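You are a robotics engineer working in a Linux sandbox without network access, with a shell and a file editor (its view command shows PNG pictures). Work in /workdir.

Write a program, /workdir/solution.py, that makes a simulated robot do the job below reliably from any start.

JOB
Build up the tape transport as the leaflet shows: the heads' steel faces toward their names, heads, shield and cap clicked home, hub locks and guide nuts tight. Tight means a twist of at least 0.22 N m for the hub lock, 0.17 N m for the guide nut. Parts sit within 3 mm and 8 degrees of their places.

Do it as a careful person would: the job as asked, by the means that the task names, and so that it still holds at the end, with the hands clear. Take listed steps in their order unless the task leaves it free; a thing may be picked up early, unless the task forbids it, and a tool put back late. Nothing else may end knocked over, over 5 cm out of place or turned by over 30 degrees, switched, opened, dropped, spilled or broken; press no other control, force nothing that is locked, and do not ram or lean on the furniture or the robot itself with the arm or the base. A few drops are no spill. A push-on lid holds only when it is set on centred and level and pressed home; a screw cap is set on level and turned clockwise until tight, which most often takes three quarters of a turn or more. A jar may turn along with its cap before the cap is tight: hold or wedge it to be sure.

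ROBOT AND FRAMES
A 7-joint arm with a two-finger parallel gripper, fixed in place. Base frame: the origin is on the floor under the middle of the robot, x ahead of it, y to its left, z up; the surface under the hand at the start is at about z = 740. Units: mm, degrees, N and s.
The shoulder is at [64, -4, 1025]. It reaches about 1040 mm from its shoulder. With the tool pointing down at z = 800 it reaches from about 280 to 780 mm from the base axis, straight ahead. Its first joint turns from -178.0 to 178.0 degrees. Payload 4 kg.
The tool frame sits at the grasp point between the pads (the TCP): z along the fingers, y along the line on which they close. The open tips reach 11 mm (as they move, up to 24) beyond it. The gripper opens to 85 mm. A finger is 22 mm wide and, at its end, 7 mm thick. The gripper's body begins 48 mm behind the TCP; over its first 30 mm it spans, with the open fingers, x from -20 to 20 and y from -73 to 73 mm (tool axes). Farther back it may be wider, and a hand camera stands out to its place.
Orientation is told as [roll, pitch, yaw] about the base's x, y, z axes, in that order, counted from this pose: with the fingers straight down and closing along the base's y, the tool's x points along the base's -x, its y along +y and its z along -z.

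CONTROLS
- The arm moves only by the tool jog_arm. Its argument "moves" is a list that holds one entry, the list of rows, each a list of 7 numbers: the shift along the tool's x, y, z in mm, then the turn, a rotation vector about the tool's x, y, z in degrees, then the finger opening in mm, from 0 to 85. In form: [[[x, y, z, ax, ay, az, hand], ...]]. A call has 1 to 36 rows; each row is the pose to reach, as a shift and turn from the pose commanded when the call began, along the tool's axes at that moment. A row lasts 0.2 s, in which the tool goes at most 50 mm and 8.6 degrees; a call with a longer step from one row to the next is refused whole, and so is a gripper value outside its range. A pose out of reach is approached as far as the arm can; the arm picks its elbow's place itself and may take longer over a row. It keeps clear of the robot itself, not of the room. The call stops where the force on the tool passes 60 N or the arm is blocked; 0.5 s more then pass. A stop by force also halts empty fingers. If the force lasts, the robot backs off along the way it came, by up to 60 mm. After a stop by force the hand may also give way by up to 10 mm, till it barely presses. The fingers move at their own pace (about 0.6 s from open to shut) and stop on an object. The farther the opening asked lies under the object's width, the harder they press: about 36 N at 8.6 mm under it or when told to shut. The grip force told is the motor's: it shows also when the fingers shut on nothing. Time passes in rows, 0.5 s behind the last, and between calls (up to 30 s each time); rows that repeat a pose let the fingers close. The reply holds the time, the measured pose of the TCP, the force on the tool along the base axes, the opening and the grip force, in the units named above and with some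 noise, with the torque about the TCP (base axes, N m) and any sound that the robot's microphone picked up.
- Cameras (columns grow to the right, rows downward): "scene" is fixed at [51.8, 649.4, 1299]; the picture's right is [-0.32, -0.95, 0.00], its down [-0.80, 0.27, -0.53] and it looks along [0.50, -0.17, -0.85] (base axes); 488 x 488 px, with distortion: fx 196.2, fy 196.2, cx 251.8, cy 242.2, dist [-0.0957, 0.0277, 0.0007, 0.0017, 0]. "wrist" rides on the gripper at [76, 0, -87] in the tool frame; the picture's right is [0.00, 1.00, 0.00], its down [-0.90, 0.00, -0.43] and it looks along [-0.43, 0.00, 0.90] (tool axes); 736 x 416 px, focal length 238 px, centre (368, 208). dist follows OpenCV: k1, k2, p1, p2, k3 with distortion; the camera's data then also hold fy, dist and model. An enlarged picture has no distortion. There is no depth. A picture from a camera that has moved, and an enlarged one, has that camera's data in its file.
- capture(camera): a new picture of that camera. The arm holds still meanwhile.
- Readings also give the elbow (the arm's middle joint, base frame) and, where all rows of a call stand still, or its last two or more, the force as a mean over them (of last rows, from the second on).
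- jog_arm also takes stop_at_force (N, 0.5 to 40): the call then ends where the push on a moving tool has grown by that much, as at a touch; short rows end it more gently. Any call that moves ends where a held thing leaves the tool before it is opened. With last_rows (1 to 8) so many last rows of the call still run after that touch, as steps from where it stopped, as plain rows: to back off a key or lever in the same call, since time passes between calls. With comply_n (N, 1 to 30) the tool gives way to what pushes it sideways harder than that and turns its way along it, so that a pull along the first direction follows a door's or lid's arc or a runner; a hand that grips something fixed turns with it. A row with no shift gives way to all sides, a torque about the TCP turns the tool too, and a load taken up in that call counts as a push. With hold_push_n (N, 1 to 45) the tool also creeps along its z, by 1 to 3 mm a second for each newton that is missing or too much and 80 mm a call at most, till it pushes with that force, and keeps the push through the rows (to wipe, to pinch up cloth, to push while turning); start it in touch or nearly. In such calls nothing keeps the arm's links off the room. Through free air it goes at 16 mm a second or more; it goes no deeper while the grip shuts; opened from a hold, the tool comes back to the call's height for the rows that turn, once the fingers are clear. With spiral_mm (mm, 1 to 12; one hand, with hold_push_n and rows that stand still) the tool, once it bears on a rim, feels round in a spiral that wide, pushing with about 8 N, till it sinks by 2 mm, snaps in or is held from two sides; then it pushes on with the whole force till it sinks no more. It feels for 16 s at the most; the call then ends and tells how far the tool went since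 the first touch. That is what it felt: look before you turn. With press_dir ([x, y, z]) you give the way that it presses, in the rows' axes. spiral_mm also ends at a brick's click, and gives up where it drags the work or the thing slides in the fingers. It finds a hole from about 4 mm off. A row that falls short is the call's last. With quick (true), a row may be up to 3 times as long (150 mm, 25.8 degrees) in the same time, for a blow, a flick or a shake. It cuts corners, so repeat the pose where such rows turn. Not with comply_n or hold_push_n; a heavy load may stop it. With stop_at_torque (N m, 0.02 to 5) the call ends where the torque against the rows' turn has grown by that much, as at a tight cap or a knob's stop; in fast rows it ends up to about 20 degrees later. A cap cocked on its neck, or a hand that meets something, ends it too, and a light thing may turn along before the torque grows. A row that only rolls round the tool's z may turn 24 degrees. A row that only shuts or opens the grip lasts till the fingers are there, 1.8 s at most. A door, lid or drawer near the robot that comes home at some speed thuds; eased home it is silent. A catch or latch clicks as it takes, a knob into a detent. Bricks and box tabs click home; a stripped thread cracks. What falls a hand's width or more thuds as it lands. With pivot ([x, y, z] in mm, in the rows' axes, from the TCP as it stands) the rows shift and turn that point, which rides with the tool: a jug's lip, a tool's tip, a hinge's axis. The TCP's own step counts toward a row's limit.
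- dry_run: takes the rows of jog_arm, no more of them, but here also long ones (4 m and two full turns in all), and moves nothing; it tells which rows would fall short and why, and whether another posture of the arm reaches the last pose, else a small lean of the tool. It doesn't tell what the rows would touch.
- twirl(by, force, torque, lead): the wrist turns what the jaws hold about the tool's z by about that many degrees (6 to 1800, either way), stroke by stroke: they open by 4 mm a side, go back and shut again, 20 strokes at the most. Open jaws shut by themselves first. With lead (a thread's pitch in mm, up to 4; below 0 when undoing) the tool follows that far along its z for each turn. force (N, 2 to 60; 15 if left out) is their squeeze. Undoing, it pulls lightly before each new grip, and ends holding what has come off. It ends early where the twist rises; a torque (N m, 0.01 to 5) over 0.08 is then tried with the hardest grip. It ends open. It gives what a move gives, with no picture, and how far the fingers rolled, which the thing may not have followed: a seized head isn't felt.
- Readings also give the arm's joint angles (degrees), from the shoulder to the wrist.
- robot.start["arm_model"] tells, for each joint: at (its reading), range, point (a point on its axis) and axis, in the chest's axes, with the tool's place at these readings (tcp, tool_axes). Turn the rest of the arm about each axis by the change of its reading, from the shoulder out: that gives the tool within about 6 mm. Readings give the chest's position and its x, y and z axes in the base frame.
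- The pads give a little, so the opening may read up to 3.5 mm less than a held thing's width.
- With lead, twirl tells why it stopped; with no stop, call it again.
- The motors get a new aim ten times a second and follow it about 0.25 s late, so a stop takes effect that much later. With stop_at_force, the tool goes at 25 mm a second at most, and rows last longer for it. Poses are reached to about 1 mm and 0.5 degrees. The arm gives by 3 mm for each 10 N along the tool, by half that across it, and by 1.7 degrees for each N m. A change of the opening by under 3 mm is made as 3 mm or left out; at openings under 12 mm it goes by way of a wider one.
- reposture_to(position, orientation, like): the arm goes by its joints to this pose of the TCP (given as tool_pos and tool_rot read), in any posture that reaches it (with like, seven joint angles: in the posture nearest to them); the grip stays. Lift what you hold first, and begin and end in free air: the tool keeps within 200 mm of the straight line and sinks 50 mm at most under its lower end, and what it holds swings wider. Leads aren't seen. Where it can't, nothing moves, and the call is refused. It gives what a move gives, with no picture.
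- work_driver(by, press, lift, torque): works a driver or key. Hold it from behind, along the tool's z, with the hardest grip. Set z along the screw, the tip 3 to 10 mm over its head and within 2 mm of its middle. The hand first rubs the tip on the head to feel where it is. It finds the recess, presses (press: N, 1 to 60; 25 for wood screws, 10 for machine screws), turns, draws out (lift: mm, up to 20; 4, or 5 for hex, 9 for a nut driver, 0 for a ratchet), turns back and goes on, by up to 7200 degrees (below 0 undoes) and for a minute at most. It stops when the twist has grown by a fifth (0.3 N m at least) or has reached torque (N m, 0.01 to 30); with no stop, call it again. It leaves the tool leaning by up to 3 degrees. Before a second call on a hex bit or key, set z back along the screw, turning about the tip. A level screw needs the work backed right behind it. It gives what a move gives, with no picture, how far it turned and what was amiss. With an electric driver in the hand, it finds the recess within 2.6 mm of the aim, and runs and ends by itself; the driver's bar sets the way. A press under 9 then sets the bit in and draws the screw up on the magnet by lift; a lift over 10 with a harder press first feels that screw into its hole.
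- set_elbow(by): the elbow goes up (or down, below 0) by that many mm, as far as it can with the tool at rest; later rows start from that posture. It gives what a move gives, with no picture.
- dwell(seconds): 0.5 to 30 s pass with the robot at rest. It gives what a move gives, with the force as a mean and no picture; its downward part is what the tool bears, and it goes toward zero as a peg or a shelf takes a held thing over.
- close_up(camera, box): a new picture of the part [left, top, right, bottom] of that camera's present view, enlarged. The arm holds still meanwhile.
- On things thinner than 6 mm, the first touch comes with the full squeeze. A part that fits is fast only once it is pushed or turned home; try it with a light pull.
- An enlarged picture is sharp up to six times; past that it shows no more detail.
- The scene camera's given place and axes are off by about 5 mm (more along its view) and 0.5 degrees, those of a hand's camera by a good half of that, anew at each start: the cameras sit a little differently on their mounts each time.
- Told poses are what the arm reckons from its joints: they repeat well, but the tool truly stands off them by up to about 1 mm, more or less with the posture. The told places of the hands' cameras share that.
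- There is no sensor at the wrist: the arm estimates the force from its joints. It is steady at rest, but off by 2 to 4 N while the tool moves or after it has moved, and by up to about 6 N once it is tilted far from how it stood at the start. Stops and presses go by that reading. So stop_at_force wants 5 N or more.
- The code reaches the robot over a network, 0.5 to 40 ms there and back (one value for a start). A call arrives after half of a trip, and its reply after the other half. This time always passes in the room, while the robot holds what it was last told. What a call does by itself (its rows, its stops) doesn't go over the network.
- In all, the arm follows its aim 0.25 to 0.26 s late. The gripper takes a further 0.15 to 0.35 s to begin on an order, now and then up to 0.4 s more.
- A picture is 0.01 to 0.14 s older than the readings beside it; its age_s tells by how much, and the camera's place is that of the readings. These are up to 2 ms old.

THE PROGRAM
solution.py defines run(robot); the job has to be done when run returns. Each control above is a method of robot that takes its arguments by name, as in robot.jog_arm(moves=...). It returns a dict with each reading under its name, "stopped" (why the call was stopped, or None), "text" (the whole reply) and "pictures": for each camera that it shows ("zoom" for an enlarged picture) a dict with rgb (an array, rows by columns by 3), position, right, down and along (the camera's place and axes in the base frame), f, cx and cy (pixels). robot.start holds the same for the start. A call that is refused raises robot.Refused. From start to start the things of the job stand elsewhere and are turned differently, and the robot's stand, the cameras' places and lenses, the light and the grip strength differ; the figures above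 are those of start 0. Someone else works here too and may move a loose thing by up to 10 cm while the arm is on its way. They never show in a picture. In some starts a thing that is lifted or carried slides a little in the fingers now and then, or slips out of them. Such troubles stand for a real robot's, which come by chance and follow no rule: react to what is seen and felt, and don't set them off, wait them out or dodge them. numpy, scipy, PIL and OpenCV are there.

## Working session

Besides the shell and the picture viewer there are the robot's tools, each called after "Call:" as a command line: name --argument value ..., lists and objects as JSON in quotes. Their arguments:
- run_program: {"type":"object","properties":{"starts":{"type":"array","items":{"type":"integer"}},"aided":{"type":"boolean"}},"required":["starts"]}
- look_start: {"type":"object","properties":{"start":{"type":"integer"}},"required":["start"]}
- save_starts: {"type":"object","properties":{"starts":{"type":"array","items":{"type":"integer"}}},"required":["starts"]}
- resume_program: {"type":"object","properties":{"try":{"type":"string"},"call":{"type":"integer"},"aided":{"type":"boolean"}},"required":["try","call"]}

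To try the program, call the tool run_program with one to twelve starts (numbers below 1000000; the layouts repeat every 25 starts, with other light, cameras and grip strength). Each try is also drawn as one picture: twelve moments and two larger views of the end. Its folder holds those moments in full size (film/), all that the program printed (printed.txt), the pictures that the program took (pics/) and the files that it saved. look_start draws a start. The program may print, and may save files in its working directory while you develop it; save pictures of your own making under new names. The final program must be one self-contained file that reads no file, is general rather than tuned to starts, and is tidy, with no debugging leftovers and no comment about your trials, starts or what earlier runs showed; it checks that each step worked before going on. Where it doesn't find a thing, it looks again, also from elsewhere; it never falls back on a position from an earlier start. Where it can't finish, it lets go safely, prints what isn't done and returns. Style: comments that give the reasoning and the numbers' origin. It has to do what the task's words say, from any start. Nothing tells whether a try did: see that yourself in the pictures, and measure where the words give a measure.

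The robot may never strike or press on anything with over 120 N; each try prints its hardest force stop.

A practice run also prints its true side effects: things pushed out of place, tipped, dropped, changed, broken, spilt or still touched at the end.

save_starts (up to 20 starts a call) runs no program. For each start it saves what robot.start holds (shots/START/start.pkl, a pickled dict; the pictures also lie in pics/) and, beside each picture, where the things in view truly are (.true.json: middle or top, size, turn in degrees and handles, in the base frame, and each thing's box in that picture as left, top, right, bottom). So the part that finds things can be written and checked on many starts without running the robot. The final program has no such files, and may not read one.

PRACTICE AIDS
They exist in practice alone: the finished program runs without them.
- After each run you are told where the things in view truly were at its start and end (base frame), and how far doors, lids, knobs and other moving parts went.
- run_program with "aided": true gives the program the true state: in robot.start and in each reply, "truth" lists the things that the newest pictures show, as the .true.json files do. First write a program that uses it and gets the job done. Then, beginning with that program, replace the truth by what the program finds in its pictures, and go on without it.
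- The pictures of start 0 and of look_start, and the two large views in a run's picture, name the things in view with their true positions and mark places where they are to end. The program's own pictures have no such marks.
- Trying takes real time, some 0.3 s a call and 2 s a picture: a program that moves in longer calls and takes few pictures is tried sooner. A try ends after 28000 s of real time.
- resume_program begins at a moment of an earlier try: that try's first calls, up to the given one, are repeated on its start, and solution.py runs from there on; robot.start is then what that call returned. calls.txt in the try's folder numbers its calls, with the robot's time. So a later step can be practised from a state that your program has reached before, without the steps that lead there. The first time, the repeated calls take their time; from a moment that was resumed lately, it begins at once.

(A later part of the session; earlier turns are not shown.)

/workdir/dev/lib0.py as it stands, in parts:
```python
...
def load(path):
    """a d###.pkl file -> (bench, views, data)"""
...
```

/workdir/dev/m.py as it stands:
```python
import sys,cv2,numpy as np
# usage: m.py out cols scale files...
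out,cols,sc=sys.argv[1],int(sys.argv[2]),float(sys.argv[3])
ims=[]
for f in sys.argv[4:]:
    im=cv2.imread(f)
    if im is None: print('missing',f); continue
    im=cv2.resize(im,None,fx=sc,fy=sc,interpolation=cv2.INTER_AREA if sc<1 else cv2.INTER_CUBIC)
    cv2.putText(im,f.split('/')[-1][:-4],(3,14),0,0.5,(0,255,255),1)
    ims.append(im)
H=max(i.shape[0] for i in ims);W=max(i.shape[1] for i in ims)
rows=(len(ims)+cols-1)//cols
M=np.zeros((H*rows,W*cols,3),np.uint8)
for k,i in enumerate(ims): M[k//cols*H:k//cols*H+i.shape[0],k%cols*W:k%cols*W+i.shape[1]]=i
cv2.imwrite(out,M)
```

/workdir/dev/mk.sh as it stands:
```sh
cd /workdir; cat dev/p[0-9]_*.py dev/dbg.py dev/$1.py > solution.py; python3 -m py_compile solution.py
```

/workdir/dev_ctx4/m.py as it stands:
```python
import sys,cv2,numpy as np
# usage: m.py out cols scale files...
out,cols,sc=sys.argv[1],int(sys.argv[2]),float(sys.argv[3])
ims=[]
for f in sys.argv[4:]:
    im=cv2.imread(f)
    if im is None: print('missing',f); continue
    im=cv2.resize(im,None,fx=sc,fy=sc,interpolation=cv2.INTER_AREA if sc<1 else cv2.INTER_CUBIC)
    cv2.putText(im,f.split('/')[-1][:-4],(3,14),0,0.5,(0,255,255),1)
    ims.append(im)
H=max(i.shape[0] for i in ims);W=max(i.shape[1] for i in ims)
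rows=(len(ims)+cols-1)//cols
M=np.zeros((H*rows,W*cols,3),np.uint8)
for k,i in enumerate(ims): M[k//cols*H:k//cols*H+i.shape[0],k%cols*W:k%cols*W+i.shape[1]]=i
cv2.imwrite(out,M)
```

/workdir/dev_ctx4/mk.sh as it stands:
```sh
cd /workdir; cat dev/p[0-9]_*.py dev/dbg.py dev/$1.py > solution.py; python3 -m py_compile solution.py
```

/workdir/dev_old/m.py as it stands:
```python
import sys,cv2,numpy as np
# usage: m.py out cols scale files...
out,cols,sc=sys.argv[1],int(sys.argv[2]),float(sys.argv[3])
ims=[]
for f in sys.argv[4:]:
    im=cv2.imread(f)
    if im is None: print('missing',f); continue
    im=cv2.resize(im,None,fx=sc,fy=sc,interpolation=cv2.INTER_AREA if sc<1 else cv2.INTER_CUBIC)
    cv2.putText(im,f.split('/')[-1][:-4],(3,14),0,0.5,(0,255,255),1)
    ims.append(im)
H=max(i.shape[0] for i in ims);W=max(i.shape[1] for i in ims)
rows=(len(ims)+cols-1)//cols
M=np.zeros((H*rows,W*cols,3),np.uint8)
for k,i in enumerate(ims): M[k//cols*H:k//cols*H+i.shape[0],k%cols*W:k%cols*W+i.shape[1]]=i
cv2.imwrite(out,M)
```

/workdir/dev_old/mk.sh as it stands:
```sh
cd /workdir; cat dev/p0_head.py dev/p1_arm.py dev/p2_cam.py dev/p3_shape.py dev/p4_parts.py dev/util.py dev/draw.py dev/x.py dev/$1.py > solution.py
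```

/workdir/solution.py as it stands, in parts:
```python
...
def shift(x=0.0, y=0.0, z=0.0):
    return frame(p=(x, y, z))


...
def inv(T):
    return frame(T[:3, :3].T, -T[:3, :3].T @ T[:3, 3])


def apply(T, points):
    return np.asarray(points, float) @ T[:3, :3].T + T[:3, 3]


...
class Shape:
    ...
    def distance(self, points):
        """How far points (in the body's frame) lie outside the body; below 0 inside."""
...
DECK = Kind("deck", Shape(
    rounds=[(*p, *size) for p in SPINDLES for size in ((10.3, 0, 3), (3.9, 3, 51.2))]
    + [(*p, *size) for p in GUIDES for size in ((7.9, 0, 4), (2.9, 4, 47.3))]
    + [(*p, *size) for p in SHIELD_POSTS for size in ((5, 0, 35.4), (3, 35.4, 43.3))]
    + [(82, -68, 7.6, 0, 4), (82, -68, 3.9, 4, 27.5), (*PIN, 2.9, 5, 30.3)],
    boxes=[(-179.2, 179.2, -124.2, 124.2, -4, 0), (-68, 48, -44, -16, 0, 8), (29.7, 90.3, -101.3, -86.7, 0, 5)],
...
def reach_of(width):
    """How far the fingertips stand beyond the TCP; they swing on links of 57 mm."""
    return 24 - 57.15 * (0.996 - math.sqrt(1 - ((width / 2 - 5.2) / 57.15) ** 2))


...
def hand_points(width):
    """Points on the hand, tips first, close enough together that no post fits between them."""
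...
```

```bash
cd /workdir && sed -n 652,850p solution.py
```

```text
SLOTS = [(-60, 0), (0, 0), (60, 0)]


class Kind:
    """A sort of thing: its shape and colour, the attitudes that the search tries, and how it is held.

    grips: (frame, half width, half height, thickness, cost) of each pair of faces that the pads may
    close on, along the frame's y; on a round part the pads touch along a line, which has no width.
    alike: the turns that leave it looking the same; those that turn it over come last.
    """

    def __init__(self, name, shape, attitudes=(), tint=None, grips=(), alike=(np.eye(4),)):
        self.name, self.shape, self.attitudes, self.tint = name, shape, np.array(attitudes), tint
        self.grips, self.alike = grips, np.array(alike)
        self.round = not len(shape.boxes)
        self.sure = 0.38 if shape.size > 35 else 0.58 if self.round else 0.48      # scores that look-alikes stay under


def leanings(tilts):
    """Rotations that lean the upright by these angles, in directions about 14 degrees apart."""
    return [turn(heading(way), tilt) for tilt in tilts
            for way in np.linspace(0, 360, max(1, round(26 * math.sin(math.radians(tilt)))), endpoint=False)]


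def spun(rests, step, around=360):
    return [turn(UP, yaw) @ rest for rest in rests for yaw in np.arange(0, around, step)]


def turned(name, tint, steps, tilts, band, thickness, bores, pitch=1.5, blind=None):
    """A round part from its steps (radius, top), starting at z = 0; the pads hold it on a band (from, to).

    A `blind` bore ends at that height, where a groove runs round the part.
    """
    feet = [0] + [top for _, top in steps]
    rings = [(0, 0, r, 0) for r in bores]
    rings += [(0, 0, steps[0][0], blind) if blind else (0, 0, r, feet[-1]) for r in bores]
    shape = Shape([(0, 0, r, foot, top) for (r, top), foot in zip(steps, feet)], tints=[tint] * len(steps),
                  rings=rings, pitch=pitch, least=12 if blind else 3)
    alike = frame(spins(UP, np.arange(0, 360, 15)))
    if len(steps) == 1 and not blind:
        alike = [*alike, *(frame(turn(X, 180), feet[-1] * UP) @ alike)]
    grips = [(shift(z=np.mean(band)), 0, np.ptp(band) / 2, thickness, 0)]
    if len(steps) == 1:
        grips.append((frame(turn(X, 90), (0, 0, feet[-1] / 2)), 6, 6, feet[-1], 0))
    return Kind(name, shape, leanings(tilts), tint, grips, alike)


def head(name, tint):
    """A head's frame lies under its body, in the middle of the peg; the steel face looks along -y.

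    That face mirrors the mat and shows no clear edges, so it is mostly the peg that tells the attitude,
    and a grip from face to back is best: it settles what the camera measures least well.
    """
    shape = Shape(boxes=[(-9.7, 9.7, -6.9, 10.7, 0.3, 21.6), (-5.6, 5.6, -3.15, 3.15, -6.8, 0.3)],
                  curves=[[heading(a) * (9.8, -5.8, 0) + (0, -7, z) for a in range(12, 180, 12)] for z in (0.3, 21.6)],
                  plain=[(-8.4, 8.4, -10.2, -6.9, 0.5, 21.4), (-4.5, 4.5, -12.6, -10.2, 0.5, 21.4)],
                  tints=[tint, "brass"], pitch=1.8, least=10)
    rests = [turn(axis, 90) for axis in (X, -X, Y, -Y)] + [turn(X, 180), np.eye(3)]
    tipped = [turn(heading(way), tilt) @ rest for rest in rests for tilt in (18, 36) for way in range(0, 360, 90)]
    tipped += [turn(heading(way), 26) @ rest for rest in rests for way in range(45, 360, 90)]
    grips = [(frame(turn(UP, yaw), (0, -1, 11)), 4, 11, 24, 0) for yaw in (0, 180)]
    grips += [(frame(turn(UP, yaw), (0, 1, 11)), 8, 11, 20, 1.5) for yaw in (90, 270)]
    grips += [(frame(turn(X, roll), (0, 0, 7.4)), 6, 4, 29, 0) for roll in (90, 270)]
    return Kind(name, shape, spun(rests, 10) + spun(tipped, 20), tint, grips)


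DECK = Kind("deck", Shape(
    rounds=[(*p, *size) for p in SPINDLES for size in ((10.3, 0, 3), (3.9, 3, 51.2))]
    + [(*p, *size) for p in GUIDES for size in ((7.9, 0, 4), (2.9, 4, 47.3))]
    + [(*p, *size) for p in SHIELD_POSTS for size in ((5, 0, 35.4), (3, 35.4, 43.3))]
    + [(82, -68, 7.6, 0, 4), (82, -68, 3.9, 4, 27.5), (*PIN, 2.9, 5, 30.3)],
    boxes=[(-179.2, 179.2, -124.2, 124.2, -4, 0), (-68, 48, -44, -16, 0, 8), (29.7, 90.3, -101.3, -86.7, 0, 5)],
    plain=[(-179.2, 179.2, -124.2, 124.2, -40, -4)], rings=[(*p, 49.3, 0) for p in SPINDLES],
    panels=[(x - 6.55, x + 6.55, y - 4.15, y + 4.15, 8) for x, y in SOCKETS]
    + [(x - 19.15, x + 19.15, -68.4, -56.1, 0) for x, _ in SOCKETS],
    tints=[None] * 15 + ["bright", "black"], pitch=3), spun([np.eye(3)], 3), "bright")
RACK = Kind("rack", Shape(boxes=[(-85, 85, -18, 18, 0, 10)], tints=["wood"],
                          panels=[(x - 6.6, x + 6.6, -4.15, 4.15, 10) for x, _ in SLOTS]),
            spun([np.eye(3)], 3, 180), "wood")
MAT = Kind("mat", Shape(boxes=[(-439.5, 439.5, -159.5, 159.5, -8, 0)], pitch=8))
LEAFLET = Kind("leaflet", Shape(boxes=[(-220, 220, -5, 300, -30, 7)], pitch=12))
LEAFLET_SLOPE = 62

ANY_TILT = (0, 13, 26, 39, 55, 72, 90)
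REEL = turned("reel table", "steel", [(44.5, 6), (15.4, 20)], (0, 6, 12, 24, 36, 48, 61, 75),
              (6.5, 20), 32, [4.8], pitch=2)
ADAPTOR = turned("hub adaptor", "black", [(37.8, 8), (24.8, 30)], (0, 8, 16, 28, 40, 54, 70, 87, 104, 120),
                 (10, 30), 50, [4.7], pitch=2)
LOCK = turned("hub lock", "orange", [(16, 16)], ANY_TILT, (2, 16), 32, [4.4])
FLANGE = turned("guide flange", "steel", [(15.6, 8)], ANY_TILT, (0, 8), 32, [3.9])
SLEEVE = turned("guide sleeve", "pale", [(10.4, 15.6)], ANY_TILT, (0.5, 15.6), 21, [3.5])
NUT = turned("guide nut", "brass", [(12.1, 13)], ANY_TILT, (1.5, 13), 24.5, [3.8])
ROLLER = turned("pinch roller", "black", [(18, 15.4)], ANY_TILT, (1, 15.4), 36, [3.5, 7.6])
CAP = turned("cap", "red", [(10.8, 12.6)], ANY_TILT + (108, 125, 141, 160, 180), (0.5, 12.6), 22, [3.6], blind=10)
SHIELD = Kind("shield", Shape(boxes=[(-80, 80, -16.9, 16.9, 0.2, 11.8)], tints=["blue"],
                              rings=[(x, 0, 3.6, z) for x in (-70, 70) for z in (0.2, 11.8)]),
              spun([turn(X, roll) for roll in (0, -15, 15, -30, 30, -60, 60, 90)]
                   + [turn(Y, -12), turn(Y, 12)], 3, 180), "blue",
              [(shift(x, 0, 6), 9, 6, 34, x / 7) for x in (0, 30, 55)], frame(spins(UP, [0, 180])))
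HEADS = ERASE, RECORD, PLAY = head("erase head", "glossy"), head("record head", "red"), head("play head", "green")
STOCK = {RACK: 1, SHIELD: 1, REEL: 2, ADAPTOR: 2, ROLLER: 1, LOCK: 2, NUT: 2, SLEEVE: 2, FLANGE: 4, CAP: 1, RECORD: 1,
         PLAY: 1, ERASE: 1}


def reach_of(width):
    """How far the fingertips stand beyond the TCP; they swing on links of 57 mm."""
    return 24 - 57.15 * (0.996 - math.sqrt(1 - ((width / 2 - 5.2) / 57.15) ** 2))


def hand_boxes(width):
    """The two fingers from tip to knuckle, the palm, then with 5 mm to spare: body, camera, housings and wrist.

    A finger is 22 mm wide and 7 mm thick at its end, and the camera sits at (76, 0, -87) in the tool frame.
    """
    w, tip = width / 2, reach_of(width)
    finger = [(11, w, w + 7.5, tip - 14, tip), (11, w, w + 10, tip - 26, tip - 14), (11, w, w + 15, tip - 38, tip - 26),
              (19.5, min(w, 12), w + 32, -78, tip - 38)]
    return [(-x, x, *sorted((s * y0, s * y1)), z0, z1) for x, y0, y1, z0, z1 in finger for s in (-1, 1)] + [
        (-20, 20, -40, 40, -78, -54), (-45, 45, -48, 48, -142, -74), (45, 109, -27, 27, -130, -74),
        (-80, 95, -53, 53, -200, -135), (-53, 53, -53, 53, -355, -200)]


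@functools.lru_cache(None)
def hand_shape(width):
    return Shape(boxes=hand_boxes(width)[:10], pitch=40)


@functools.lru_cache(None)
def hand_points(width):
    """Points on the hand, tips first, close enough together that no post fits between them."""
    clouds = []
    for number, box in enumerate(hand_boxes(width)):
        step = 3.7 if number < 4 else 6.5 if number < 11 else 11
        axes = [np.linspace(low, high, math.ceil((high - low) / step) + 1) for low, high in np.reshape(box, (3, 2))]
        points = np.stack(np.meshgrid(*axes), -1).reshape(-1, 3)
        clouds.append(points[((points == box[0::2]) | (points == box[1::2])).any(1)])
    return np.vstack(clouds)


@functools.lru_cache(None)
def grasp_families(kind):
    """All ways to hold a part, as (thickness, tool poses in the part's frame, their costs), best first.

    Within a family the tool leans alike about the closing line, and differs in depth and side shift.
    The more of the held faces lies well within the pads, the lower the cost.
    """
    families, leans = [], np.arange(-180, 180, 7.5)
    for (faces, half_width, half_height, thickness, cost), lean in itertools.product(kind.grips, leans):
        contact = apply(faces, [(x * half_width, 0, z * half_height)
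                                for x in (-1, 0, 1) for z in np.linspace(-0.95, 0.95, 20)])
        tip, fingers, found = reach_of(thickness), hand_points(round(thickness + 5))[:450], []
        for side, depth in itertools.product((0, -3.5, 3.5, -7, 7), np.arange(half_height - 1.6, -5, -1.25)):
            grasp = faces @ frame(turn(Y, lean) @ FLIP) @ shift(x=side, z=depth - tip)
            x, _, z = apply(inv(grasp), contact).T
            share = np.mean(ramp(np.abs(x), 10.5, 8) * ramp(tip - z, 0, 2.5))
            if share > 0.28 and kind.shape.distance(apply(grasp, fingers)).min() > 1.2:
                found.append((cost - 2 * math.log(share) + 0.04 * abs(side), grasp))
        if found:
            costs, grasps = zip(*sorted(found, key=lambda item: item[0]))
            families.append((thickness, np.array(grasps), costs))
    return families


class Seat:
    """Where a part goes on the deck or the rack, and how it is made fast there.

    z is the height of its underside when it is home, mouth that at which it first meets its post
    or socket. A screwed part has a torque to reach and a thread's pitch.
    """

    def __init__(self, kind, xy, z, mouth, click=False, torque=0.0, pitch=0.0, base=DECK, yaw=0):
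        self.kind, self.pose, self.mouth, self.base = kind, frame(turn(UP, yaw), (*xy, z)), mouth, base
        self.depth = mouth - z
        self.entry = 0.9 if click and kind in HEADS else 4        # sunk by that much, it has found its hole
        self.click, self.torque, self.pitch = click, torque, pitch


def rack_seats(kind, xy):
    """The two ways in which a head can stand in a slot of the rack."""
    return [Seat(kind, xy, 10, 17, base=RACK, yaw=yaw) for yaw in (0, 180)]


# The leaflet's steps in their order. The torques asked lie well over those needed (0.22 and 0.17 N m).
STEPS = [
    *(Seat(REEL, xy, 3, 52) for xy in SPINDLES),
    *(Seat(ADAPTOR, xy, 9, 52) for xy in SPINDLES),
    *(Seat(LOCK, xy, 39, 52, torque=0.34, pitch=1.25) for xy in SPINDLES),
    *(Seat(kind, xy, 8, 15, click=True) for kind, xy in zip(HEADS, SOCKETS)),
    Seat(SHIELD, np.mean(SHIELD_POSTS, 0), 35, 44, click=True),
    *(Seat(FLANGE, xy, 4, 48) for xy in GUIDES),
    *(Seat(SLEEVE, xy, 12, 48) for xy in GUIDES),
    *(Seat(FLANGE, xy, 28, 48) for xy in GUIDES),
    *(Seat(NUT, xy, 36, 48, torque=0.27, pitch=1.0) for xy in GUIDES),
    Seat(ROLLER, PIN, 5, 31),
    Seat(CAP, PIN, 21, 31, click=True),
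]


# ---- Finding things in pictures --------------------------------------------------------------------------------------
```

```bash
cd /workdir && sh dev/mk.sh e9 && cat dev/dbg.py | head -120
```

```text
import pickle, time as _time, os
np.set_printoptions(precision=2,suppress=True,linewidth=200)
LOG=open('log.txt','a'); NCALL=[0]; NIM=[0]
def log(*a): print(*a,file=LOG,flush=True)
def vec(T): return np.r_[T[:3,3],Rotation.from_matrix(T[:3,:3]).as_rotvec(degrees=True)]
def pack(v): return dict(rgb=cv2.imencode('.png',v.rgb)[1],f=v.f,fy=v.fy,cx=v.centre[0],cy=v.centre[1],position=v.told[:3,3],right=v.told[:3,0],down=v.told[:3,1],along=v.told[:3,2],hand=v.covers[0][1],w=v.covers[0][0].boxes[1,2]*2)
def draw(view,items,covers=()):
    im=view.rgb[:,:,::-1].copy()
    for shape,pose in items:
        f=match_edges(shape,pose,view,0.9,covers)
        if f is None: continue
        px=view.project(f[0]); q=f[3]*np.exp(-(f[2]/np.maximum(0.6*f[4],1))**2)
        for p,c in zip(px,q): cv2.circle(im,(int(p[0]*8),int(p[1]*8)),10,(0,255,0) if c>0.35 else (255,0,255),-1,cv2.LINE_AA,3)
    return im
def shot(tag,views,items,covers=(),**data):
    NIM[0]+=1; name=f'd{NIM[0]:03d}_{tag}'
    cv2.imwrite(name+'.jpg',np.hstack([cv2.resize(draw(v,items,covers),(736,416)) for v in views]))
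    pickle.dump(dict(views=[pack(v) for v in views],**data),open(name+'.pkl','wb'))
    return name
def state(b):
    return dict(mount=b.mount,white=b.white,things=[(t.kind.name,t.pose,t.score,STEPS.index(t.seat) if t.seat in STEPS else None) for t in b.things],held=b.things.index(b.held) if b.held in b.things else None,hold=b.hold,thickness=getattr(b,'thickness',None),aim=b.arm.aim,opening=b.arm.opening)
def brief(b):
    r=b.arm.reply; return f"t={r['time']:.0f} call={NCALL[0]} F={np.array(r['force'])} w={r['grip_width']} {(r['stopped'] or '')[:75]}"
def extra(r):
    return ' | '.join(l for l in r['text'].split('\n') if not any(l.startswith(k) for k in ('time','tool_','force','torque','grip','joint','elbow','chest','mean','stopped')))[:400]
def DEBUG(tag,*a):
    if tag=='survey':
        b,views,wide=a; shot('survey',views,[(DECK.shape,b.deck.pose)],state=state(b))
    elif tag=='calibrate':
        b,views,close=a; sc=edge_support(DECK.shape,b.deck.pose,close); log('deck',vec(b.deck.pose),'mount',vec(b.mount),f'{sc:.2f}',brief(b))
        if sc<0.6: shot('calib',views+close,[(DECK.shape,b.deck.pose)],state=state(b))
    elif tag=='plan':
        th,best,found=a
        if found: (s,g,t,o),(p,seat)=found; log('  plan',f'c={best:.1f} lean {lean_of(s@g):.0f}/{lean_of(p@g):.0f} t={t} open={o}','to',seat.base.name if seat else 'mat','hold',vec(inv(g)))
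    elif tag=='inspect':
        th,score,pose,views,b,rival=a; log(th.kind.name,'inspect',len(views),f'{score:.2f} rival {rival:.2f} (was {th.score:.2f})',vec(pose)[:3],'moved',(apply(pose,th.shape.middle)-th.middle),'up',pose[2,:3],shot('inspect',views,[(th.shape,pose)],state=state(b),kind=th.kind.name,pose=pose),brief(b))
    elif tag=='last':
        th,score,start,pose,view,b=a; log('  last',f'{score:.2f}/{edge_support(th.shape,pose,[view],b.covers(th)):.2f}',(pose-start)[:3,3],shot('last',[view],[(th.shape,pose)],state=state(b),kind=th.kind.name,pose=pose,known=start))
    elif tag=='down':
        tool,b=a; log('  down',vec(inv(tool)@b.arm.pose),brief(b))
    elif tag=='grip':
        t,b=a; log('  grip',t,brief(b),b.arm.reply['gripper_force'])
    elif tag=='close':
        T,b=a; log('  close',(b.arm.pose-T)[:3,3],vec(inv(T)@b.arm.pose)[3:])
    elif tag=='hold':
        th,score,known,pose,view,b=a; t=b.arm.pose; log('  hold',f'{score:.2f}',(pose-known)[:3,3]@t[:3,:3],Rotation.from_matrix(pose[:3,:3]@known[:3,:3].T).as_rotvec(degrees=True)@t[:3,:3],shot('hold',[view],[(th.shape,pose)],state=state(b),kind=th.kind.name,pose=pose,known=known),brief(b))
    elif tag=='locate':
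        base,score,pose,views,covers,b=a; log('  locate',f'{score:.2f}',vec(inv(base.pose)@pose),shot('locate',views,[(base.shape,pose)],covers,state=state(b),pose=pose))
    elif tag=='put':
        left,tool,b=a; log('  put left',f'{left:.1f}',(b.arm.pose-tool)[:3,3],brief(b),extra(b.arm.reply))
    elif tag=='screw':
        seat,b=a; log('  '+tag,vec(inv(b.seat_pose(seat))@b.arm.pose)[:3],brief(b),extra(b.arm.reply))
    elif tag=='nudge':
        th,cost,start,stroke,b=a; log('  nudge',th.kind.name,f'c={cost:.1f}','tips',apply(start,reach_of(0)*UP)-th.middle,'stroke',stroke)
    elif tag=='push':
        arm,=a; log('  push',(arm.aim-arm.pose)[:3,3],arm.reply['force'],arm.clicked,arm.width)
    elif tag=='joints':
        arm,=a; q=arm.kin.joints(arm.pose[None])[0]
        if np.abs(q-arm.reply['joint angles']).max()>45 or arm.reply['joint angles'][5]<15 or apart(arm.pose,arm.aim)[0]>4: log('  JOINTS',q,arm.reply['joint angles'],apart(arm.pose,arm.aim))
    elif tag=='setback':
        e,b=a; log('SETBACK',e,brief(b),b.arm.pose[:3,3],extra(b.arm.reply))
    elif tag=='search':
        b,views=a; log('  search; lacking',{k.name:b.lacking(k) for k in STOCK if b.lacking(k)},shot('search',views,[(t.shape,t.pose) for t in b.loose()],state=state(b)))
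    elif tag=='verify':
        th,score,home,pose,views,b,all=a; log('  verify',f'{score:.2f}',vec(inv(home)@pose),np.array(all),shot('verify',views,[(th.shape,pose)],b.covers(th),state=state(b),kind=th.kind.name,pose=pose,known=home))
    elif tag=='done':
        b,=a; log('  DONE',brief(b),b.arm.reply['gripper_force'],_time.strftime('%H:%M:%S'),{k.name:b.lacking(k) for k in STOCK if b.lacking(k)}); pickle.dump(state(b),open(f'state{NCALL[0]}.pkl','wb'))
    elif tag=='slot':
        log('  slot',a[0]); 
        if max(s for _,s in a[0])>0.2: shot('slot',a[2],[],state=state(a[1]))
    elif tag=='aside':
        if np.abs(a[0][:2]).max()>0.1: log('  ASIDE',a[0])
    elif tag!='cand': log('  '+tag,*a)
class Counted:
    def __init__(self,robot): self.r=robot; self.start=robot.start; self.Refused=robot.Refused
    def __getattr__(self,name):
        def call(**k):
            NCALL[0]+=1; return getattr(self.r,name)(**k)
        return call
def restore(robot,folder,call):
    call=int(call)
    st=int(folder.split('start')[1]); S=pickle.load(open(f'/workdir/runs/{folder}/state{call}.pkl','rb'))
    R=Counted(robot); now=robot.start; R.start=pickle.load(open(f'/workdir/runs/{folder}/start.pkl','rb')); NCALL[0]=call
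    pickle.dump(R.start,open('start.pkl','wb'))
    b=Fitter(R); b.mount,b.white=S['mount'],S['white']; K={k.name:k for k in (*STOCK,DECK,MAT,LEAFLET)}
    for name,pose,score,seat in S['things']:
        t=Thing(K[name],pose,score); t.seat=None if seat is None else STEPS[seat]; b.things.append(t)
    b.mat,b.deck,b.leaflet=b.things[:3]; b.arm.note(now,S['aim']); b.arm.opening=S['opening']
    return b
def fresh(robot):
    pickle.dump(robot.start,open('start.pkl','wb')); return Fitter(Counted(robot))
```

Call:
run_program --starts '[144,173]'

```text
start 144: the program ran to its end; ended at 2007 s after 715 calls; force stops 0; side effects: none; picture: runs/066_start144/film.png
truly, at the start (base frame, mm): transport deck middle [460.0, 375.0, 794.0], turned -45.0 degrees; reel table middle [346.0, 622.0, 758.0], turned -45.0 degrees; hub adaptor middle [294.0, 707.0, 763.0], turned 44.0 degrees; guide flange middle [298.0, 546.0, 752.0], turned -45.0 degrees; guide flange middle [54.0, 599.0, 750.0], turned 34.0 degrees; guide sleeve middle [109.0, 631.0, 756.0], turned -5.0 degrees; reel table middle [707.0, 262.0, 758.0], turned -45.0 degrees; hub adaptor middle [878.0, 207.0, 760.0], turned -99.0 degrees; guide flange middle [598.0, 215.0, 752.0], turned 43.0 degrees; guide flange middle [791.0, 140.0, 752.0], turned 30.0 degrees; guide sleeve middle [604.0, 137.0, 756.0], turned -100.0 degrees; pinch roller middle [749.0, 37.0, 755.0], turned -102.0 degrees; hub lock middle [194.0, 654.0, 756.0], turned -45.0 degrees; guide nut middle [135.0, 684.0, 751.0], turned -136.0 degrees; hub lock middle [688.0, 124.0, 756.0], turned -131.0 degrees; guide nut middle [674.0, 55.0, 754.0], turned 156.0 degrees
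truly, at the end (base frame, mm): transport deck middle [460.0, 375.0, 794.0], turned -45.0 degrees; reel table middle [436.0, 493.0, 801.0], turned -45.0 degrees; hub adaptor middle [436.0, 493.0, 812.0], turned 28.0 degrees; guide flange middle [320.0, 445.0, 820.0], turned -16.0 degrees; reel table middle [577.0, 351.0, 801.0], turned -29.0 degrees; hub adaptor middle [577.0, 351.0, 812.0], turned -25.0 degrees; guide flange middle [529.0, 235.0, 820.0], turned 117.0 degrees; guide flange middle [530.0, 235.0, 796.0], turned 45.0 degrees; guide sleeve middle [530.0, 235.0, 808.0], turned -84.0 degrees; pinch roller middle [452.0, 251.0, 801.0], turned 33.0 degrees; hub lock middle [436.0, 492.0, 835.0], turned -71.0 degrees; guide nut middle [320.0, 444.0, 830.0], turned -152.0 degrees; hub lock middle [577.0, 351.0, 835.0], turned -129.0 degrees; guide nut middle [529.0, 235.0, 830.0], turned 169.0 degrees; head shield middle [432.0, 361.0, 828.0], turned -45.0 degrees; roller cap middle [451.0, 251.0, 816.0], turned 30.0 degrees
Setback: the reel table has moved
Setback: the reel table is not where it was
Setback: the play head slipped out
Setback: the fingers met something
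All parts are fitted.

start 173: the program ran to its end; ended at 1852 s after 647 calls; force stops 0; side effects: none; picture: runs/066_start173/film.png
truly, at the start (base frame, mm): transport deck middle [490.0, -60.0, 794.0], turned -90.0 degrees; reel table middle [533.0, 192.0, 758.0], turned 7.0 degrees; hub adaptor middle [585.0, 312.0, 763.0], turned -90.0 degrees; guide flange middle [562.0, 413.0, 744.0], turned 144.0 degrees; guide sleeve middle [495.0, 269.0, 756.0], turned 161.0 degrees; reel table middle [585.0, -315.0, 758.0], turned -90.0 degrees; hub adaptor middle [669.0, -452.0, 760.0], turned 111.0 degrees; guide flange middle [369.0, -327.0, 752.0], turned 162.0 degrees; guide flange middle [502.0, -349.0, 752.0], turned -138.0 degrees; guide sleeve middle [579.0, -442.0, 756.0], turned -12.0 degrees; pinch roller middle [689.0, -338.0, 748.0], turned 86.0 degrees; hub lock middle [422.0, 328.0, 756.0], turned -43.0 degrees; guide nut middle [429.0, 211.0, 754.0], turned 49.0 degrees; hub lock middle [487.0, -403.0, 756.0], turned 8.0 degrees; guide nut middle [490.0, -510.0, 751.0], turned 69.0 degrees; black erase head middle [451.0, 277.0, 758.0], turned -139.0 degrees
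truly, at the end (base frame, mm): transport deck middle [489.0, -60.0, 794.0], turned -90.0 degrees; reel table middle [556.0, 40.0, 801.0], turned -9.0 degrees; hub adaptor middle [556.0, 40.0, 812.0], turned -120.0 degrees; guide flange middle [440.0, 89.0, 820.0], turned 114.0 degrees; guide flange middle [440.0, 89.0, 796.0], turned 30.0 degrees; guide sleeve middle [441.0, 89.0, 808.0], turned 145.0 degrees; reel table middle [555.0, -160.0, 801.0], turned -75.0 degrees; hub adaptor middle [555.0, -160.0, 812.0], turned 56.0 degrees; guide flange middle [439.0, -208.0, 796.0], turned 176.0 degrees; guide flange middle [438.0, -208.0, 820.0], turned -123.0 degrees; pinch roller middle [395.0, -141.0, 801.0], turned 168.0 degrees; hub lock middle [556.0, 40.0, 835.0], turned -102.0 degrees; guide nut middle [440.0, 89.0, 830.0], turned 19.0 degrees; hub lock middle [554.0, -160.0, 835.0], turned 26.0 degrees; guide nut middle [438.0, -207.0, 830.0], turned 39.0 degrees; black erase head middle [459.0, -8.0, 804.0], turned -91.0 degrees
Setback: the play head slipped out
Setback: the guide flange is not where it was
All parts are fitted.
```

```bash
cd /workdir && cp dev/bak/solution_ctx13b.py solution.py; grep -n -B12 -A12 "SETBACK the fingers met" runs/066_start144/log.txt | cut -c1-260; echo ======; grep -n -B8 -A10 "SETBACK the guide flange" runs/066_start173/log.txt | cut -c1-260
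```

```text
206-  hold 0.84 [-0.92 -0.05 -0.  ] [-0.    0.11  0.  ] d082_hold t=1160 call=449 F=[-0.4 -0.7  2.1] w=30.8 
207-  locate 0.52 [-0.87 -0.27  0.01  0.    0.01 -0.11] d083_locate
208-  close [-0.02 -0.15  0.58] [-0.06  0.27  0.09]
209-  put left 0.5 [ 0.17 -0.03  0.48] t=1170 call=453 F=[-0.4 -4.6  7.3] w=30.8  
210-  verify 0.80 [ 0.18  0.58 -0.03  0.52  1.32  0.  ] [0.8  0.8  0.36 0.37 0.37 0.25 0.11 0.09 0.06 0.06 0.06 0.06 0.07 0.05 0.04 0.02] d084_verify
211-  DONE t=1180 call=459 F=[-0.7 -0.8  0.5] w=85.2  0.0 01:56:01 {}
212-  review cap 0.75 0.66 [ 0.43  0.18 -0.08]
213-guide flange inspect 2 0.76 rival 0.00 (was 0.70) [598.51 215.58 748.19] moved [ 0.07  0.11 -0.01] up [0. 0. 1.] d085_inspect t=1190 call=463 F=[-0.1 -1.   2.3] w=85.2 
214-  plan c=0.9 lean 0/0 t=32 open=47 to deck hold [  0.    0.   24.8   0.  180.    0. ]
215-  last 0.76/0.74 [-0.05  0.02 -0.  ] d086_last
216-  down [ 0.69 -0.86 -2.6   0.   -0.24  0.3 ] t=1198 call=467 F=[-0.1 -0.6  7.5] w=47.5 
217-  down [ 0.69 -0.57 -2.41 -0.1  -0.15  0.3 ] t=1198 call=468 F=[ 0.3 -0.6 10.8] w=47.5 
218:SETBACK the fingers met something t=1198 call=468 F=[ 0.3 -0.6 10.8] w=47.5  [599.3 215.5 775.4] 
219-  review guide flange 0.78 0.76 [0.18 0.03 0.14]
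220-  review guide sleeve 0.57 0.83 [-0.63 -0.43 -0.68]
221-  review cap 0.46 0.66 [0.3  0.34 0.64]
222-  search; lacking {} d087_search
223-guide flange inspect 2 0.63 rival 0.00 (was 0.81) [790.42 140.7  748.2 ] moved [-0.48  0.64 -0.01] up [ 0. -0.  1.] d088_inspect t=1216 call=477 F=[-1.2 -2.3  0.6] w=85.2 
224-  plan c=1.6 lean 7/8 t=32 open=47 to deck hold [ -7.52   0.    24.76   0.   172.5    0.  ]
225-  last 0.79/0.77 [ 0.41 -0.09 -0.01] d089_last
226-  down [ 0.23  0.21  0.16  0.16 -0.09  0.13] t=1225 call=481 F=[-0.3 -1.2  3. ] w=47.2 
227-  grip 32 t=1227 call=482 F=[-0.3 -1.3  2.4] w=30.8  30.1
228-  hold 0.86 [-0.16  0.06 -0.  ] [0.   1.15 0.  ] d090_hold t=1232 call=485 F=[ 0.2 -2.7  0.3] w=30.8 
229-  locate 0.60 [ 0.71  0.07 -0.01  0.01 -0.    0.17] d091_locate
230-  close [-0.05  0.11  0.23] [-0.    0.33 -0.03]
======
205-  grip 21 t=1118 call=441 F=[-0.1  0.   0.7] w=19.9  37.9
206-  hold 0.76 [-0.1   0.14  0.  ] [ 0.01  1.08 -0.  ] d082_hold t=1122 call=444 F=[ 0.1 -1.1  0.3] w=19.9 
207-  locate 0.58 [ 0.52 -0.36  0.03 -0.01 -0.01  0.15] d083_locate
208-  close [ 0.29  0.17 -0.29] [-0.2  -0.15  0.09]
209-  put left 0.3 [-0.43  0.18  0.31] t=1130 call=447 F=[-1.1 -0.3  4.8] w=19.9  
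210-  verify 0.78 [-0.44 -0.17  0.01 -0.29  0.66  0.  ] [0.77 0.78 0.77 0.26 0.32 0.32 0.32 0.22 0.08 0.07 0.06 0.05 0.04] d084_verify
211-  DONE t=1140 call=453 F=[ 0.8 -1.2  0.3] w=85.3  0.0 01:55:16 {}
212-guide flange inspect 2 0.09 rival 0.07 (was 0.77) [570.52 400.38 754.87] moved [  5.45 -12.45  12.02] up [ 0.94 -0.    0.34] d085_inspect t=1150 call=457 F=[ 0.2 -0.5 -0.1] w=85.3 
213:SETBACK the guide flange is not where it was t=1150 call=457 F=[ 0.2 -0.5 -0.1] w=85.3  [538.8 404.9 825.2] 
214-  search; lacking {} d086_search
215-guide flange inspect 2 0.70 rival 0.00 (was 0.68) [488.89 430.54 740.23] moved [0.34 0.03 0.03] up [-0. -0.  1.] d087_inspect t=1171 call=466 F=[-0.1 -0.4  0.7] w=85.3 
216-  plan c=0.9 lean 0/0 t=32 open=47 to deck hold [  0.    0.   24.8   0.  180.    0. ]
217-  last 0.78/0.75 [ 0.25 -0.03  0.  ] d088_last
218-  down [ 0.44  0.34  0.53  0.01 -0.05 -0.02] t=1179 call=470 F=[ 0.1 -0.8 -0.7] w=47.2 
219-  grip 32 t=1180 call=471 F=[ 0.1 -0.9 -0.6] w=31.5  36.9
220-  hold 0.76 [-0.63  0.03 -0.  ] [ 0.   0.5 -0. ] d089_hold t=1186 call=474 F=[ 0.3 -1.3 -0.7] w=31.5 
221-  locate 0.54 [-0.49  0.47 -0.01  0.01  0.   -0.14] d090_locate
222-  close [-0.28  0.36 -0.12] [ 0.01  0.25 -0.35]
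223-  put left 0.2 [-0.29  0.16  0.18] t=1194 call=479 F=[-2.  -1.2  5.4] w=31.5  
```

```bash
cd /workdir && grep -n -A7 "guide flange inspect" runs/066_start144/log.txt | cut -c1-230; echo =====;  grep -n -A7 "guide flange inspect" runs/066_start173/log.txt | cut -c1-230
```

```text
201:guide flange inspect 2 0.74 rival 0.00 (was 0.67) [298.14 546.61 748.2 ] moved [-0.04  0.32 -0.01] up [0. 0. 1.] d080_inspect t=1144 call=441 F=[-1.5 -1.2  1.3] w=85.2 
202-  plan c=0.9 lean 0/0 t=32 open=47 to deck hold [  0.    0.   24.8   0.  180.    0. ]
203-  last 0.77/0.74 [0.27 0.15 0.  ] d081_last
204-  down [ 0.58  0.13 -0.5  -0.15  0.17  0.09] t=1154 call=445 F=[ 1.8 -0.2  3.3] w=47.2 
205-  grip 32 t=1156 call=446 F=[1.8 0.  3. ] w=30.8  30.4
206-  hold 0.84 [-0.92 -0.05 -0.  ] [-0.    0.11  0.  ] d082_hold t=1160 call=449 F=[-0.4 -0.7  2.1] w=30.8 
207-  locate 0.52 [-0.87 -0.27  0.01  0.    0.01 -0.11] d083_locate
208-  close [-0.02 -0.15  0.58] [-0.06  0.27  0.09]
--
213:guide flange inspect 2 0.76 rival 0.00 (was 0.70) [598.51 215.58 748.19] moved [ 0.07  0.11 -0.01] up [0. 0. 1.] d085_inspect t=1190 call=463 F=[-0.1 -1.   2.3] w=85.2 
214-  plan c=0.9 lean 0/0 t=32 open=47 to deck hold [  0.    0.   24.8   0.  180.    0. ]
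215-  last 0.76/0.74 [-0.05  0.02 -0.  ] d086_last
216-  down [ 0.69 -0.86 -2.6   0.   -0.24  0.3 ] t=1198 call=467 F=[-0.1 -0.6  7.5] w=47.5 
217-  down [ 0.69 -0.57 -2.41 -0.1  -0.15  0.3 ] t=1198 call=468 F=[ 0.3 -0.6 10.8] w=47.5 
218-SETBACK the fingers met something t=1198 call=468 F=[ 0.3 -0.6 10.8] w=47.5  [599.3 215.5 775.4] 
219-  review guide flange 0.78 0.76 [0.18 0.03 0.14]
220-  review guide sleeve 0.57 0.83 [-0.63 -0.43 -0.68]
--
223:guide flange inspect 2 0.63 rival 0.00 (was 0.81) [790.42 140.7  748.2 ] moved [-0.48  0.64 -0.01] up [ 0. -0.  1.] d088_inspect t=1216 call=477 F=[-1.2 -2.3  0.6] w=85.2 
224-  plan c=1.6 lean 7/8 t=32 open=47 to deck hold [ -7.52   0.    24.76   0.   172.5    0.  ]
225-  last 0.79/0.77 [ 0.41 -0.09 -0.01] d089_last
226-  down [ 0.23  0.21  0.16  0.16 -0.09  0.13] t=1225 call=481 F=[-0.3 -1.2  3. ] w=47.2 
227-  grip 32 t=1227 call=482 F=[-0.3 -1.3  2.4] w=30.8  30.1
228-  hold 0.86 [-0.16  0.06 -0.  ] [0.   1.15 0.  ] d090_hold t=1232 call=485 F=[ 0.2 -2.7  0.3] w=30.8 
229-  locate 0.60 [ 0.71  0.07 -0.01  0.01 -0.    0.17] d091_locate
230-  close [-0.05  0.11  0.23] [-0.    0.33 -0.03]
--
256:guide flange inspect 2 0.68 rival 0.38 (was 0.59) [ 53.62 599.85 746.2 ] moved [ 0.59 -0.47 -9.63] up [ 0.28 -0.26  0.92] d103_inspect t=1356 call=550 F=[-0.4 -0.4  4.2] w=85.2 
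257-  plan c=2.5 lean 9/15 t=32 open=47 to deck hold [ -1.04   0.    24.66   0.   165.     0.  ]
258-  last 0.85/0.83 [ 0.43  0.39 -0.01] d104_last
259-  down [-0.43 -0.4   0.25 -0.02  0.12 -0.23] t=1364 call=554 F=[ 0.4 -0.4  3.3] w=47.2 
260-  grip 32 t=1366 call=555 F=[ 0.7 -0.7  2.3] w=31.9  30.2
261-  hold 0.78 [-0.13 -0.01 -0.  ] [-0.    1.67 -0.  ] d105_hold t=1371 call=558 F=[ 0.4 -0.3  2.2] w=31.9 
262-  locate 0.73 [-0.26 -0.38 -0.   -0.    0.   -0.09] d106_locate
263-  close [-0.02 -0.11 -0.81] [0.39 0.13 0.25]
--
269:guide flange inspect 2 0.78 rival 0.00 (was 0.76) [598.5  215.56 748.22] moved [-0.21  0.02  0.02] up [0. 0. 1.] d108_inspect t=1398 call=573 F=[-1.8 -0.8  3.3] w=85.2 
270-  plan c=0.9 lean 0/0 t=32 open=47 to deck hold [  0.    0.   24.8   0.  180.    0. ]
271-  last 0.74/0.73 [-0.01  0.27 -0.  ] d109_last
272-  down [-1.18 -1.35 -0.98  0.13  0.11 -0.35] t=1409 call=577 F=[-1.1 -2.1  2.4] w=47.2 
273-  grip 32 t=1411 call=578 F=[-1.2 -1.3  1.6] w=31.9  30.5
274-  hold 0.86 [ 0.07  0.07 -0.  ] [-0.01  0.73  0.  ] d110_hold t=1416 call=581 F=[-0.5 -2.4  1.1] w=31.9 
275-  locate 0.62 [ 0.6   0.37 -0.01  0.01 -0.01  0.11] d111_locate
276-  close [ 0.43 -0.1   0.6 ] [-0.11  0.1  -0.26]
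=====
167:guide flange inspect 2 0.76 rival 0.35 (was 0.63) [356.8  384.34 746.55] moved [0.46 0.03 0.  ] up [ 0.   -0.41  0.91] d065_inspect t=966 call=364 F=[ 0.7 -1.3 -0.4] w=85.3 
168-  plan c=1.4 lean 24/0 t=32 open=47 to deck hold [  0.    0.   24.8   0.  180.    0. ]
169-  last 0.84/0.81 [ 0.    0.11 -0.01] d066_last
170-  down [-0.42 -0.45  0.62  0.11 -0.    0.  ] t=976 call=368 F=[ 0.4 -0.9  0.5] w=47.2 
171-  grip 32 t=978 call=369 F=[ 0.5 -0.8  0. ] w=30.9  37.6
172-  hold 0.77 [-0.48 -0.06 -0.  ] [-0.    0.22  0.  ] d067_hold t=984 call=372 F=[-0.2 -0.3  0.5] w=30.9 
173-  locate 0.55 [-0.1   0.4  -0.01  0.01  0.01 -0.12] d068_locate
174-  close [ 0.15  0.33 -0.71] [-0.09 -0.01 -0.  ]
--
178:guide flange inspect 2 0.72 rival 0.00 (was 0.73) [ 369.4  -326.66  748.22] moved [ 0.08 -0.16  0.01] up [-0. -0.  1.] d070_inspect t=1013 call=386 F=[ 0.3 -1.2  0.2] w=85.3 
179-  plan c=0.9 lean 0/0 t=32 open=47 to deck hold [  0.    0.   24.8   0.  180.    0. ]
180-  last 0.77/0.75 [-0.17 -0.03  0.  ] d071_last
181-  down [ 0.22  0.    0.32 -0.01 -0.06 -0.06] t=1021 call=390 F=[-0.1 -0.5  0.4] w=47.2 
182-  grip 32 t=1023 call=391 F=[-0.1 -0.5  0.4] w=31.9  37.2
183-  hold 0.79 [-0.5   0.22 -0.  ] [ 0.   -0.12  0.  ] d072_hold t=1027 call=394 F=[-0.5 -2.   0.1] w=31.9 
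184-  locate 0.61 [ 0.5  -0.2   0.    0.   -0.    0.18] d073_locate
185-  close [ 0.   -0.44  0.04] [-0.31 -0.05 -0.23]
--
212:guide flange inspect 2 0.09 rival 0.07 (was 0.77) [570.52 400.38 754.87] moved [  5.45 -12.45  12.02] up [ 0.94 -0.    0.34] d085_inspect t=1150 call=457 F=[ 0.2 -0.5 -0.1] w=85.3 
213-SETBACK the guide flange is not where it was t=1150 call=457 F=[ 0.2 -0.5 -0.1] w=85.3  [538.8 404.9 825.2] 
214-  search; lacking {} d086_search
215:guide flange inspect 2 0.70 rival 0.00 (was 0.68) [488.89 430.54 740.23] moved [0.34 0.03 0.03] up [-0. -0.  1.] d087_inspect t=1171 call=466 F=[-0.1 -0.4  0.7] w=85.3 
216-  plan c=0.9 lean 0/0 t=32 open=47 to deck hold [  0.    0.   24.8   0.  180.    0. ]
217-  last 0.78/0.75 [ 0.25 -0.03  0.  ] d088_last
218-  down [ 0.44  0.34  0.53  0.01 -0.05 -0.02] t=1179 call=470 F=[ 0.1 -0.8 -0.7] w=47.2 
219-  grip 32 t=1180 call=471 F=[ 0.1 -0.9 -0.6] w=31.5  36.9
220-  hold 0.76 [-0.63  0.03 -0.  ] [ 0.   0.5 -0. ] d089_hold t=1186 call=474 F=[ 0.3 -1.3 -0.7] w=31.5 
221-  locate 0.54 [-0.49  0.47 -0.01  0.01  0.   -0.14] d090_locate
222-  close [-0.28  0.36 -0.12] [ 0.01  0.25 -0.35]
--
226:guide flange inspect 2 0.72 rival 0.00 (was 0.73) [ 502.2  -348.67  748.21] moved [-0.04 -0.25  0.  ] up [-0. -0.  1.] d092_inspect t=1212 call=489 F=[0.5 0.1 0.7] w=85.3 
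227-  plan c=0.9 lean 0/0 t=32 open=47 to deck hold [  0.    0.   24.8   0.  180.    0. ]
228-  last 0.80/0.78 [ 0.06 -0.06  0.  ] d093_last
229-  down [-0.39 -0.28  0.21 -0.28 -0.05 -0.27] t=1220 call=493 F=[-0.7 -0.6  0.2] w=47.2 
230-  grip 32 t=1221 call=494 F=[-0.3 -0.8  0.1] w=31.9  37.3
231-  hold 0.78 [-0.42  0.25 -0.  ] [0.01 0.15 0.  ] d094_hold t=1226 call=497 F=[-0.4 -1.7 -0.8] w=31.9 
232-  locate 0.57 [ 0.5  -0.46  0.    0.    0.01  0.08] d095_locate
233-  close [-0.43  0.03 -0.33] [-0.12  0.01  0.13]
```

```bash
cd /workdir && R=runs/066_start144; ls $R/pics | awk -F_ '$1>=461 && $1<=476' | grep png | tr '\n' ' '; python3 - <<'E'
import pickle,numpy as np,sys
sys.path.insert(0,'/workdir')
import solution as S
np.set_printoptions(precision=2,suppress=True)
for f in ('d086_last','d109_last'):
    d=pickle.load(open(f'runs/066_start144/{f}.pkl','rb')); st=d['state']
    deck=[t for t in st['things'] if t[0]=='deck'][0][1]
    T=S.inv(deck)@st['aim']; print(f,T, deck[:3,3])
    tool=S.shift(z=-40)@st['aim']
    P=S.apply(S.inv(deck)@tool,S.hand_points(47))
    dist=S.DECK.shape.distance(P); i=np.argsort(dist)[:3]; print(dist[i],P[i],S.hand_points(47)[i], S.reach_of(47))
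E
python3 dev/m.py view/a.png 2 0.9 $R/d085_inspect.jpg $R/d086_last.jpg $R/d109_last.jpg
```

```text
466_zoom.png 467_zoom.png d086_last [[  1.     0.    -0.   211.78]
 [  0.    -1.     0.   -14.86]
 [ -0.    -0.    -1.    24.56]
 [  0.     0.     0.     1.  ]] [459.32 375.84 788.01]
[13.08 13.08 13.08] [[192.21  40.57   1.39]
 [192.21  34.36   1.39]
 [192.21  28.14   1.39]] [[-19.5  -55.5  -16.78]
 [-19.5  -49.29 -16.78]
 [-19.5  -43.07 -16.78]] 21.21945795404428
d109_last [[  1.    -0.01  -0.   211.43]
 [ -0.01  -1.    -0.   -14.83]
 [ -0.     0.    -1.    24.59]
 [  0.     0.     0.     1.  ]] [459.47 375.45 787.99]
[12.4  12.44 12.48] [[191.52 -70.27   1.45]
 [191.56 -64.05   1.44]
 [191.6  -57.84   1.44]] [[-19.5   55.5  -16.78]
 [-19.5   49.29 -16.78]
 [-19.5   43.07 -16.78]] 21.21945795404428
```

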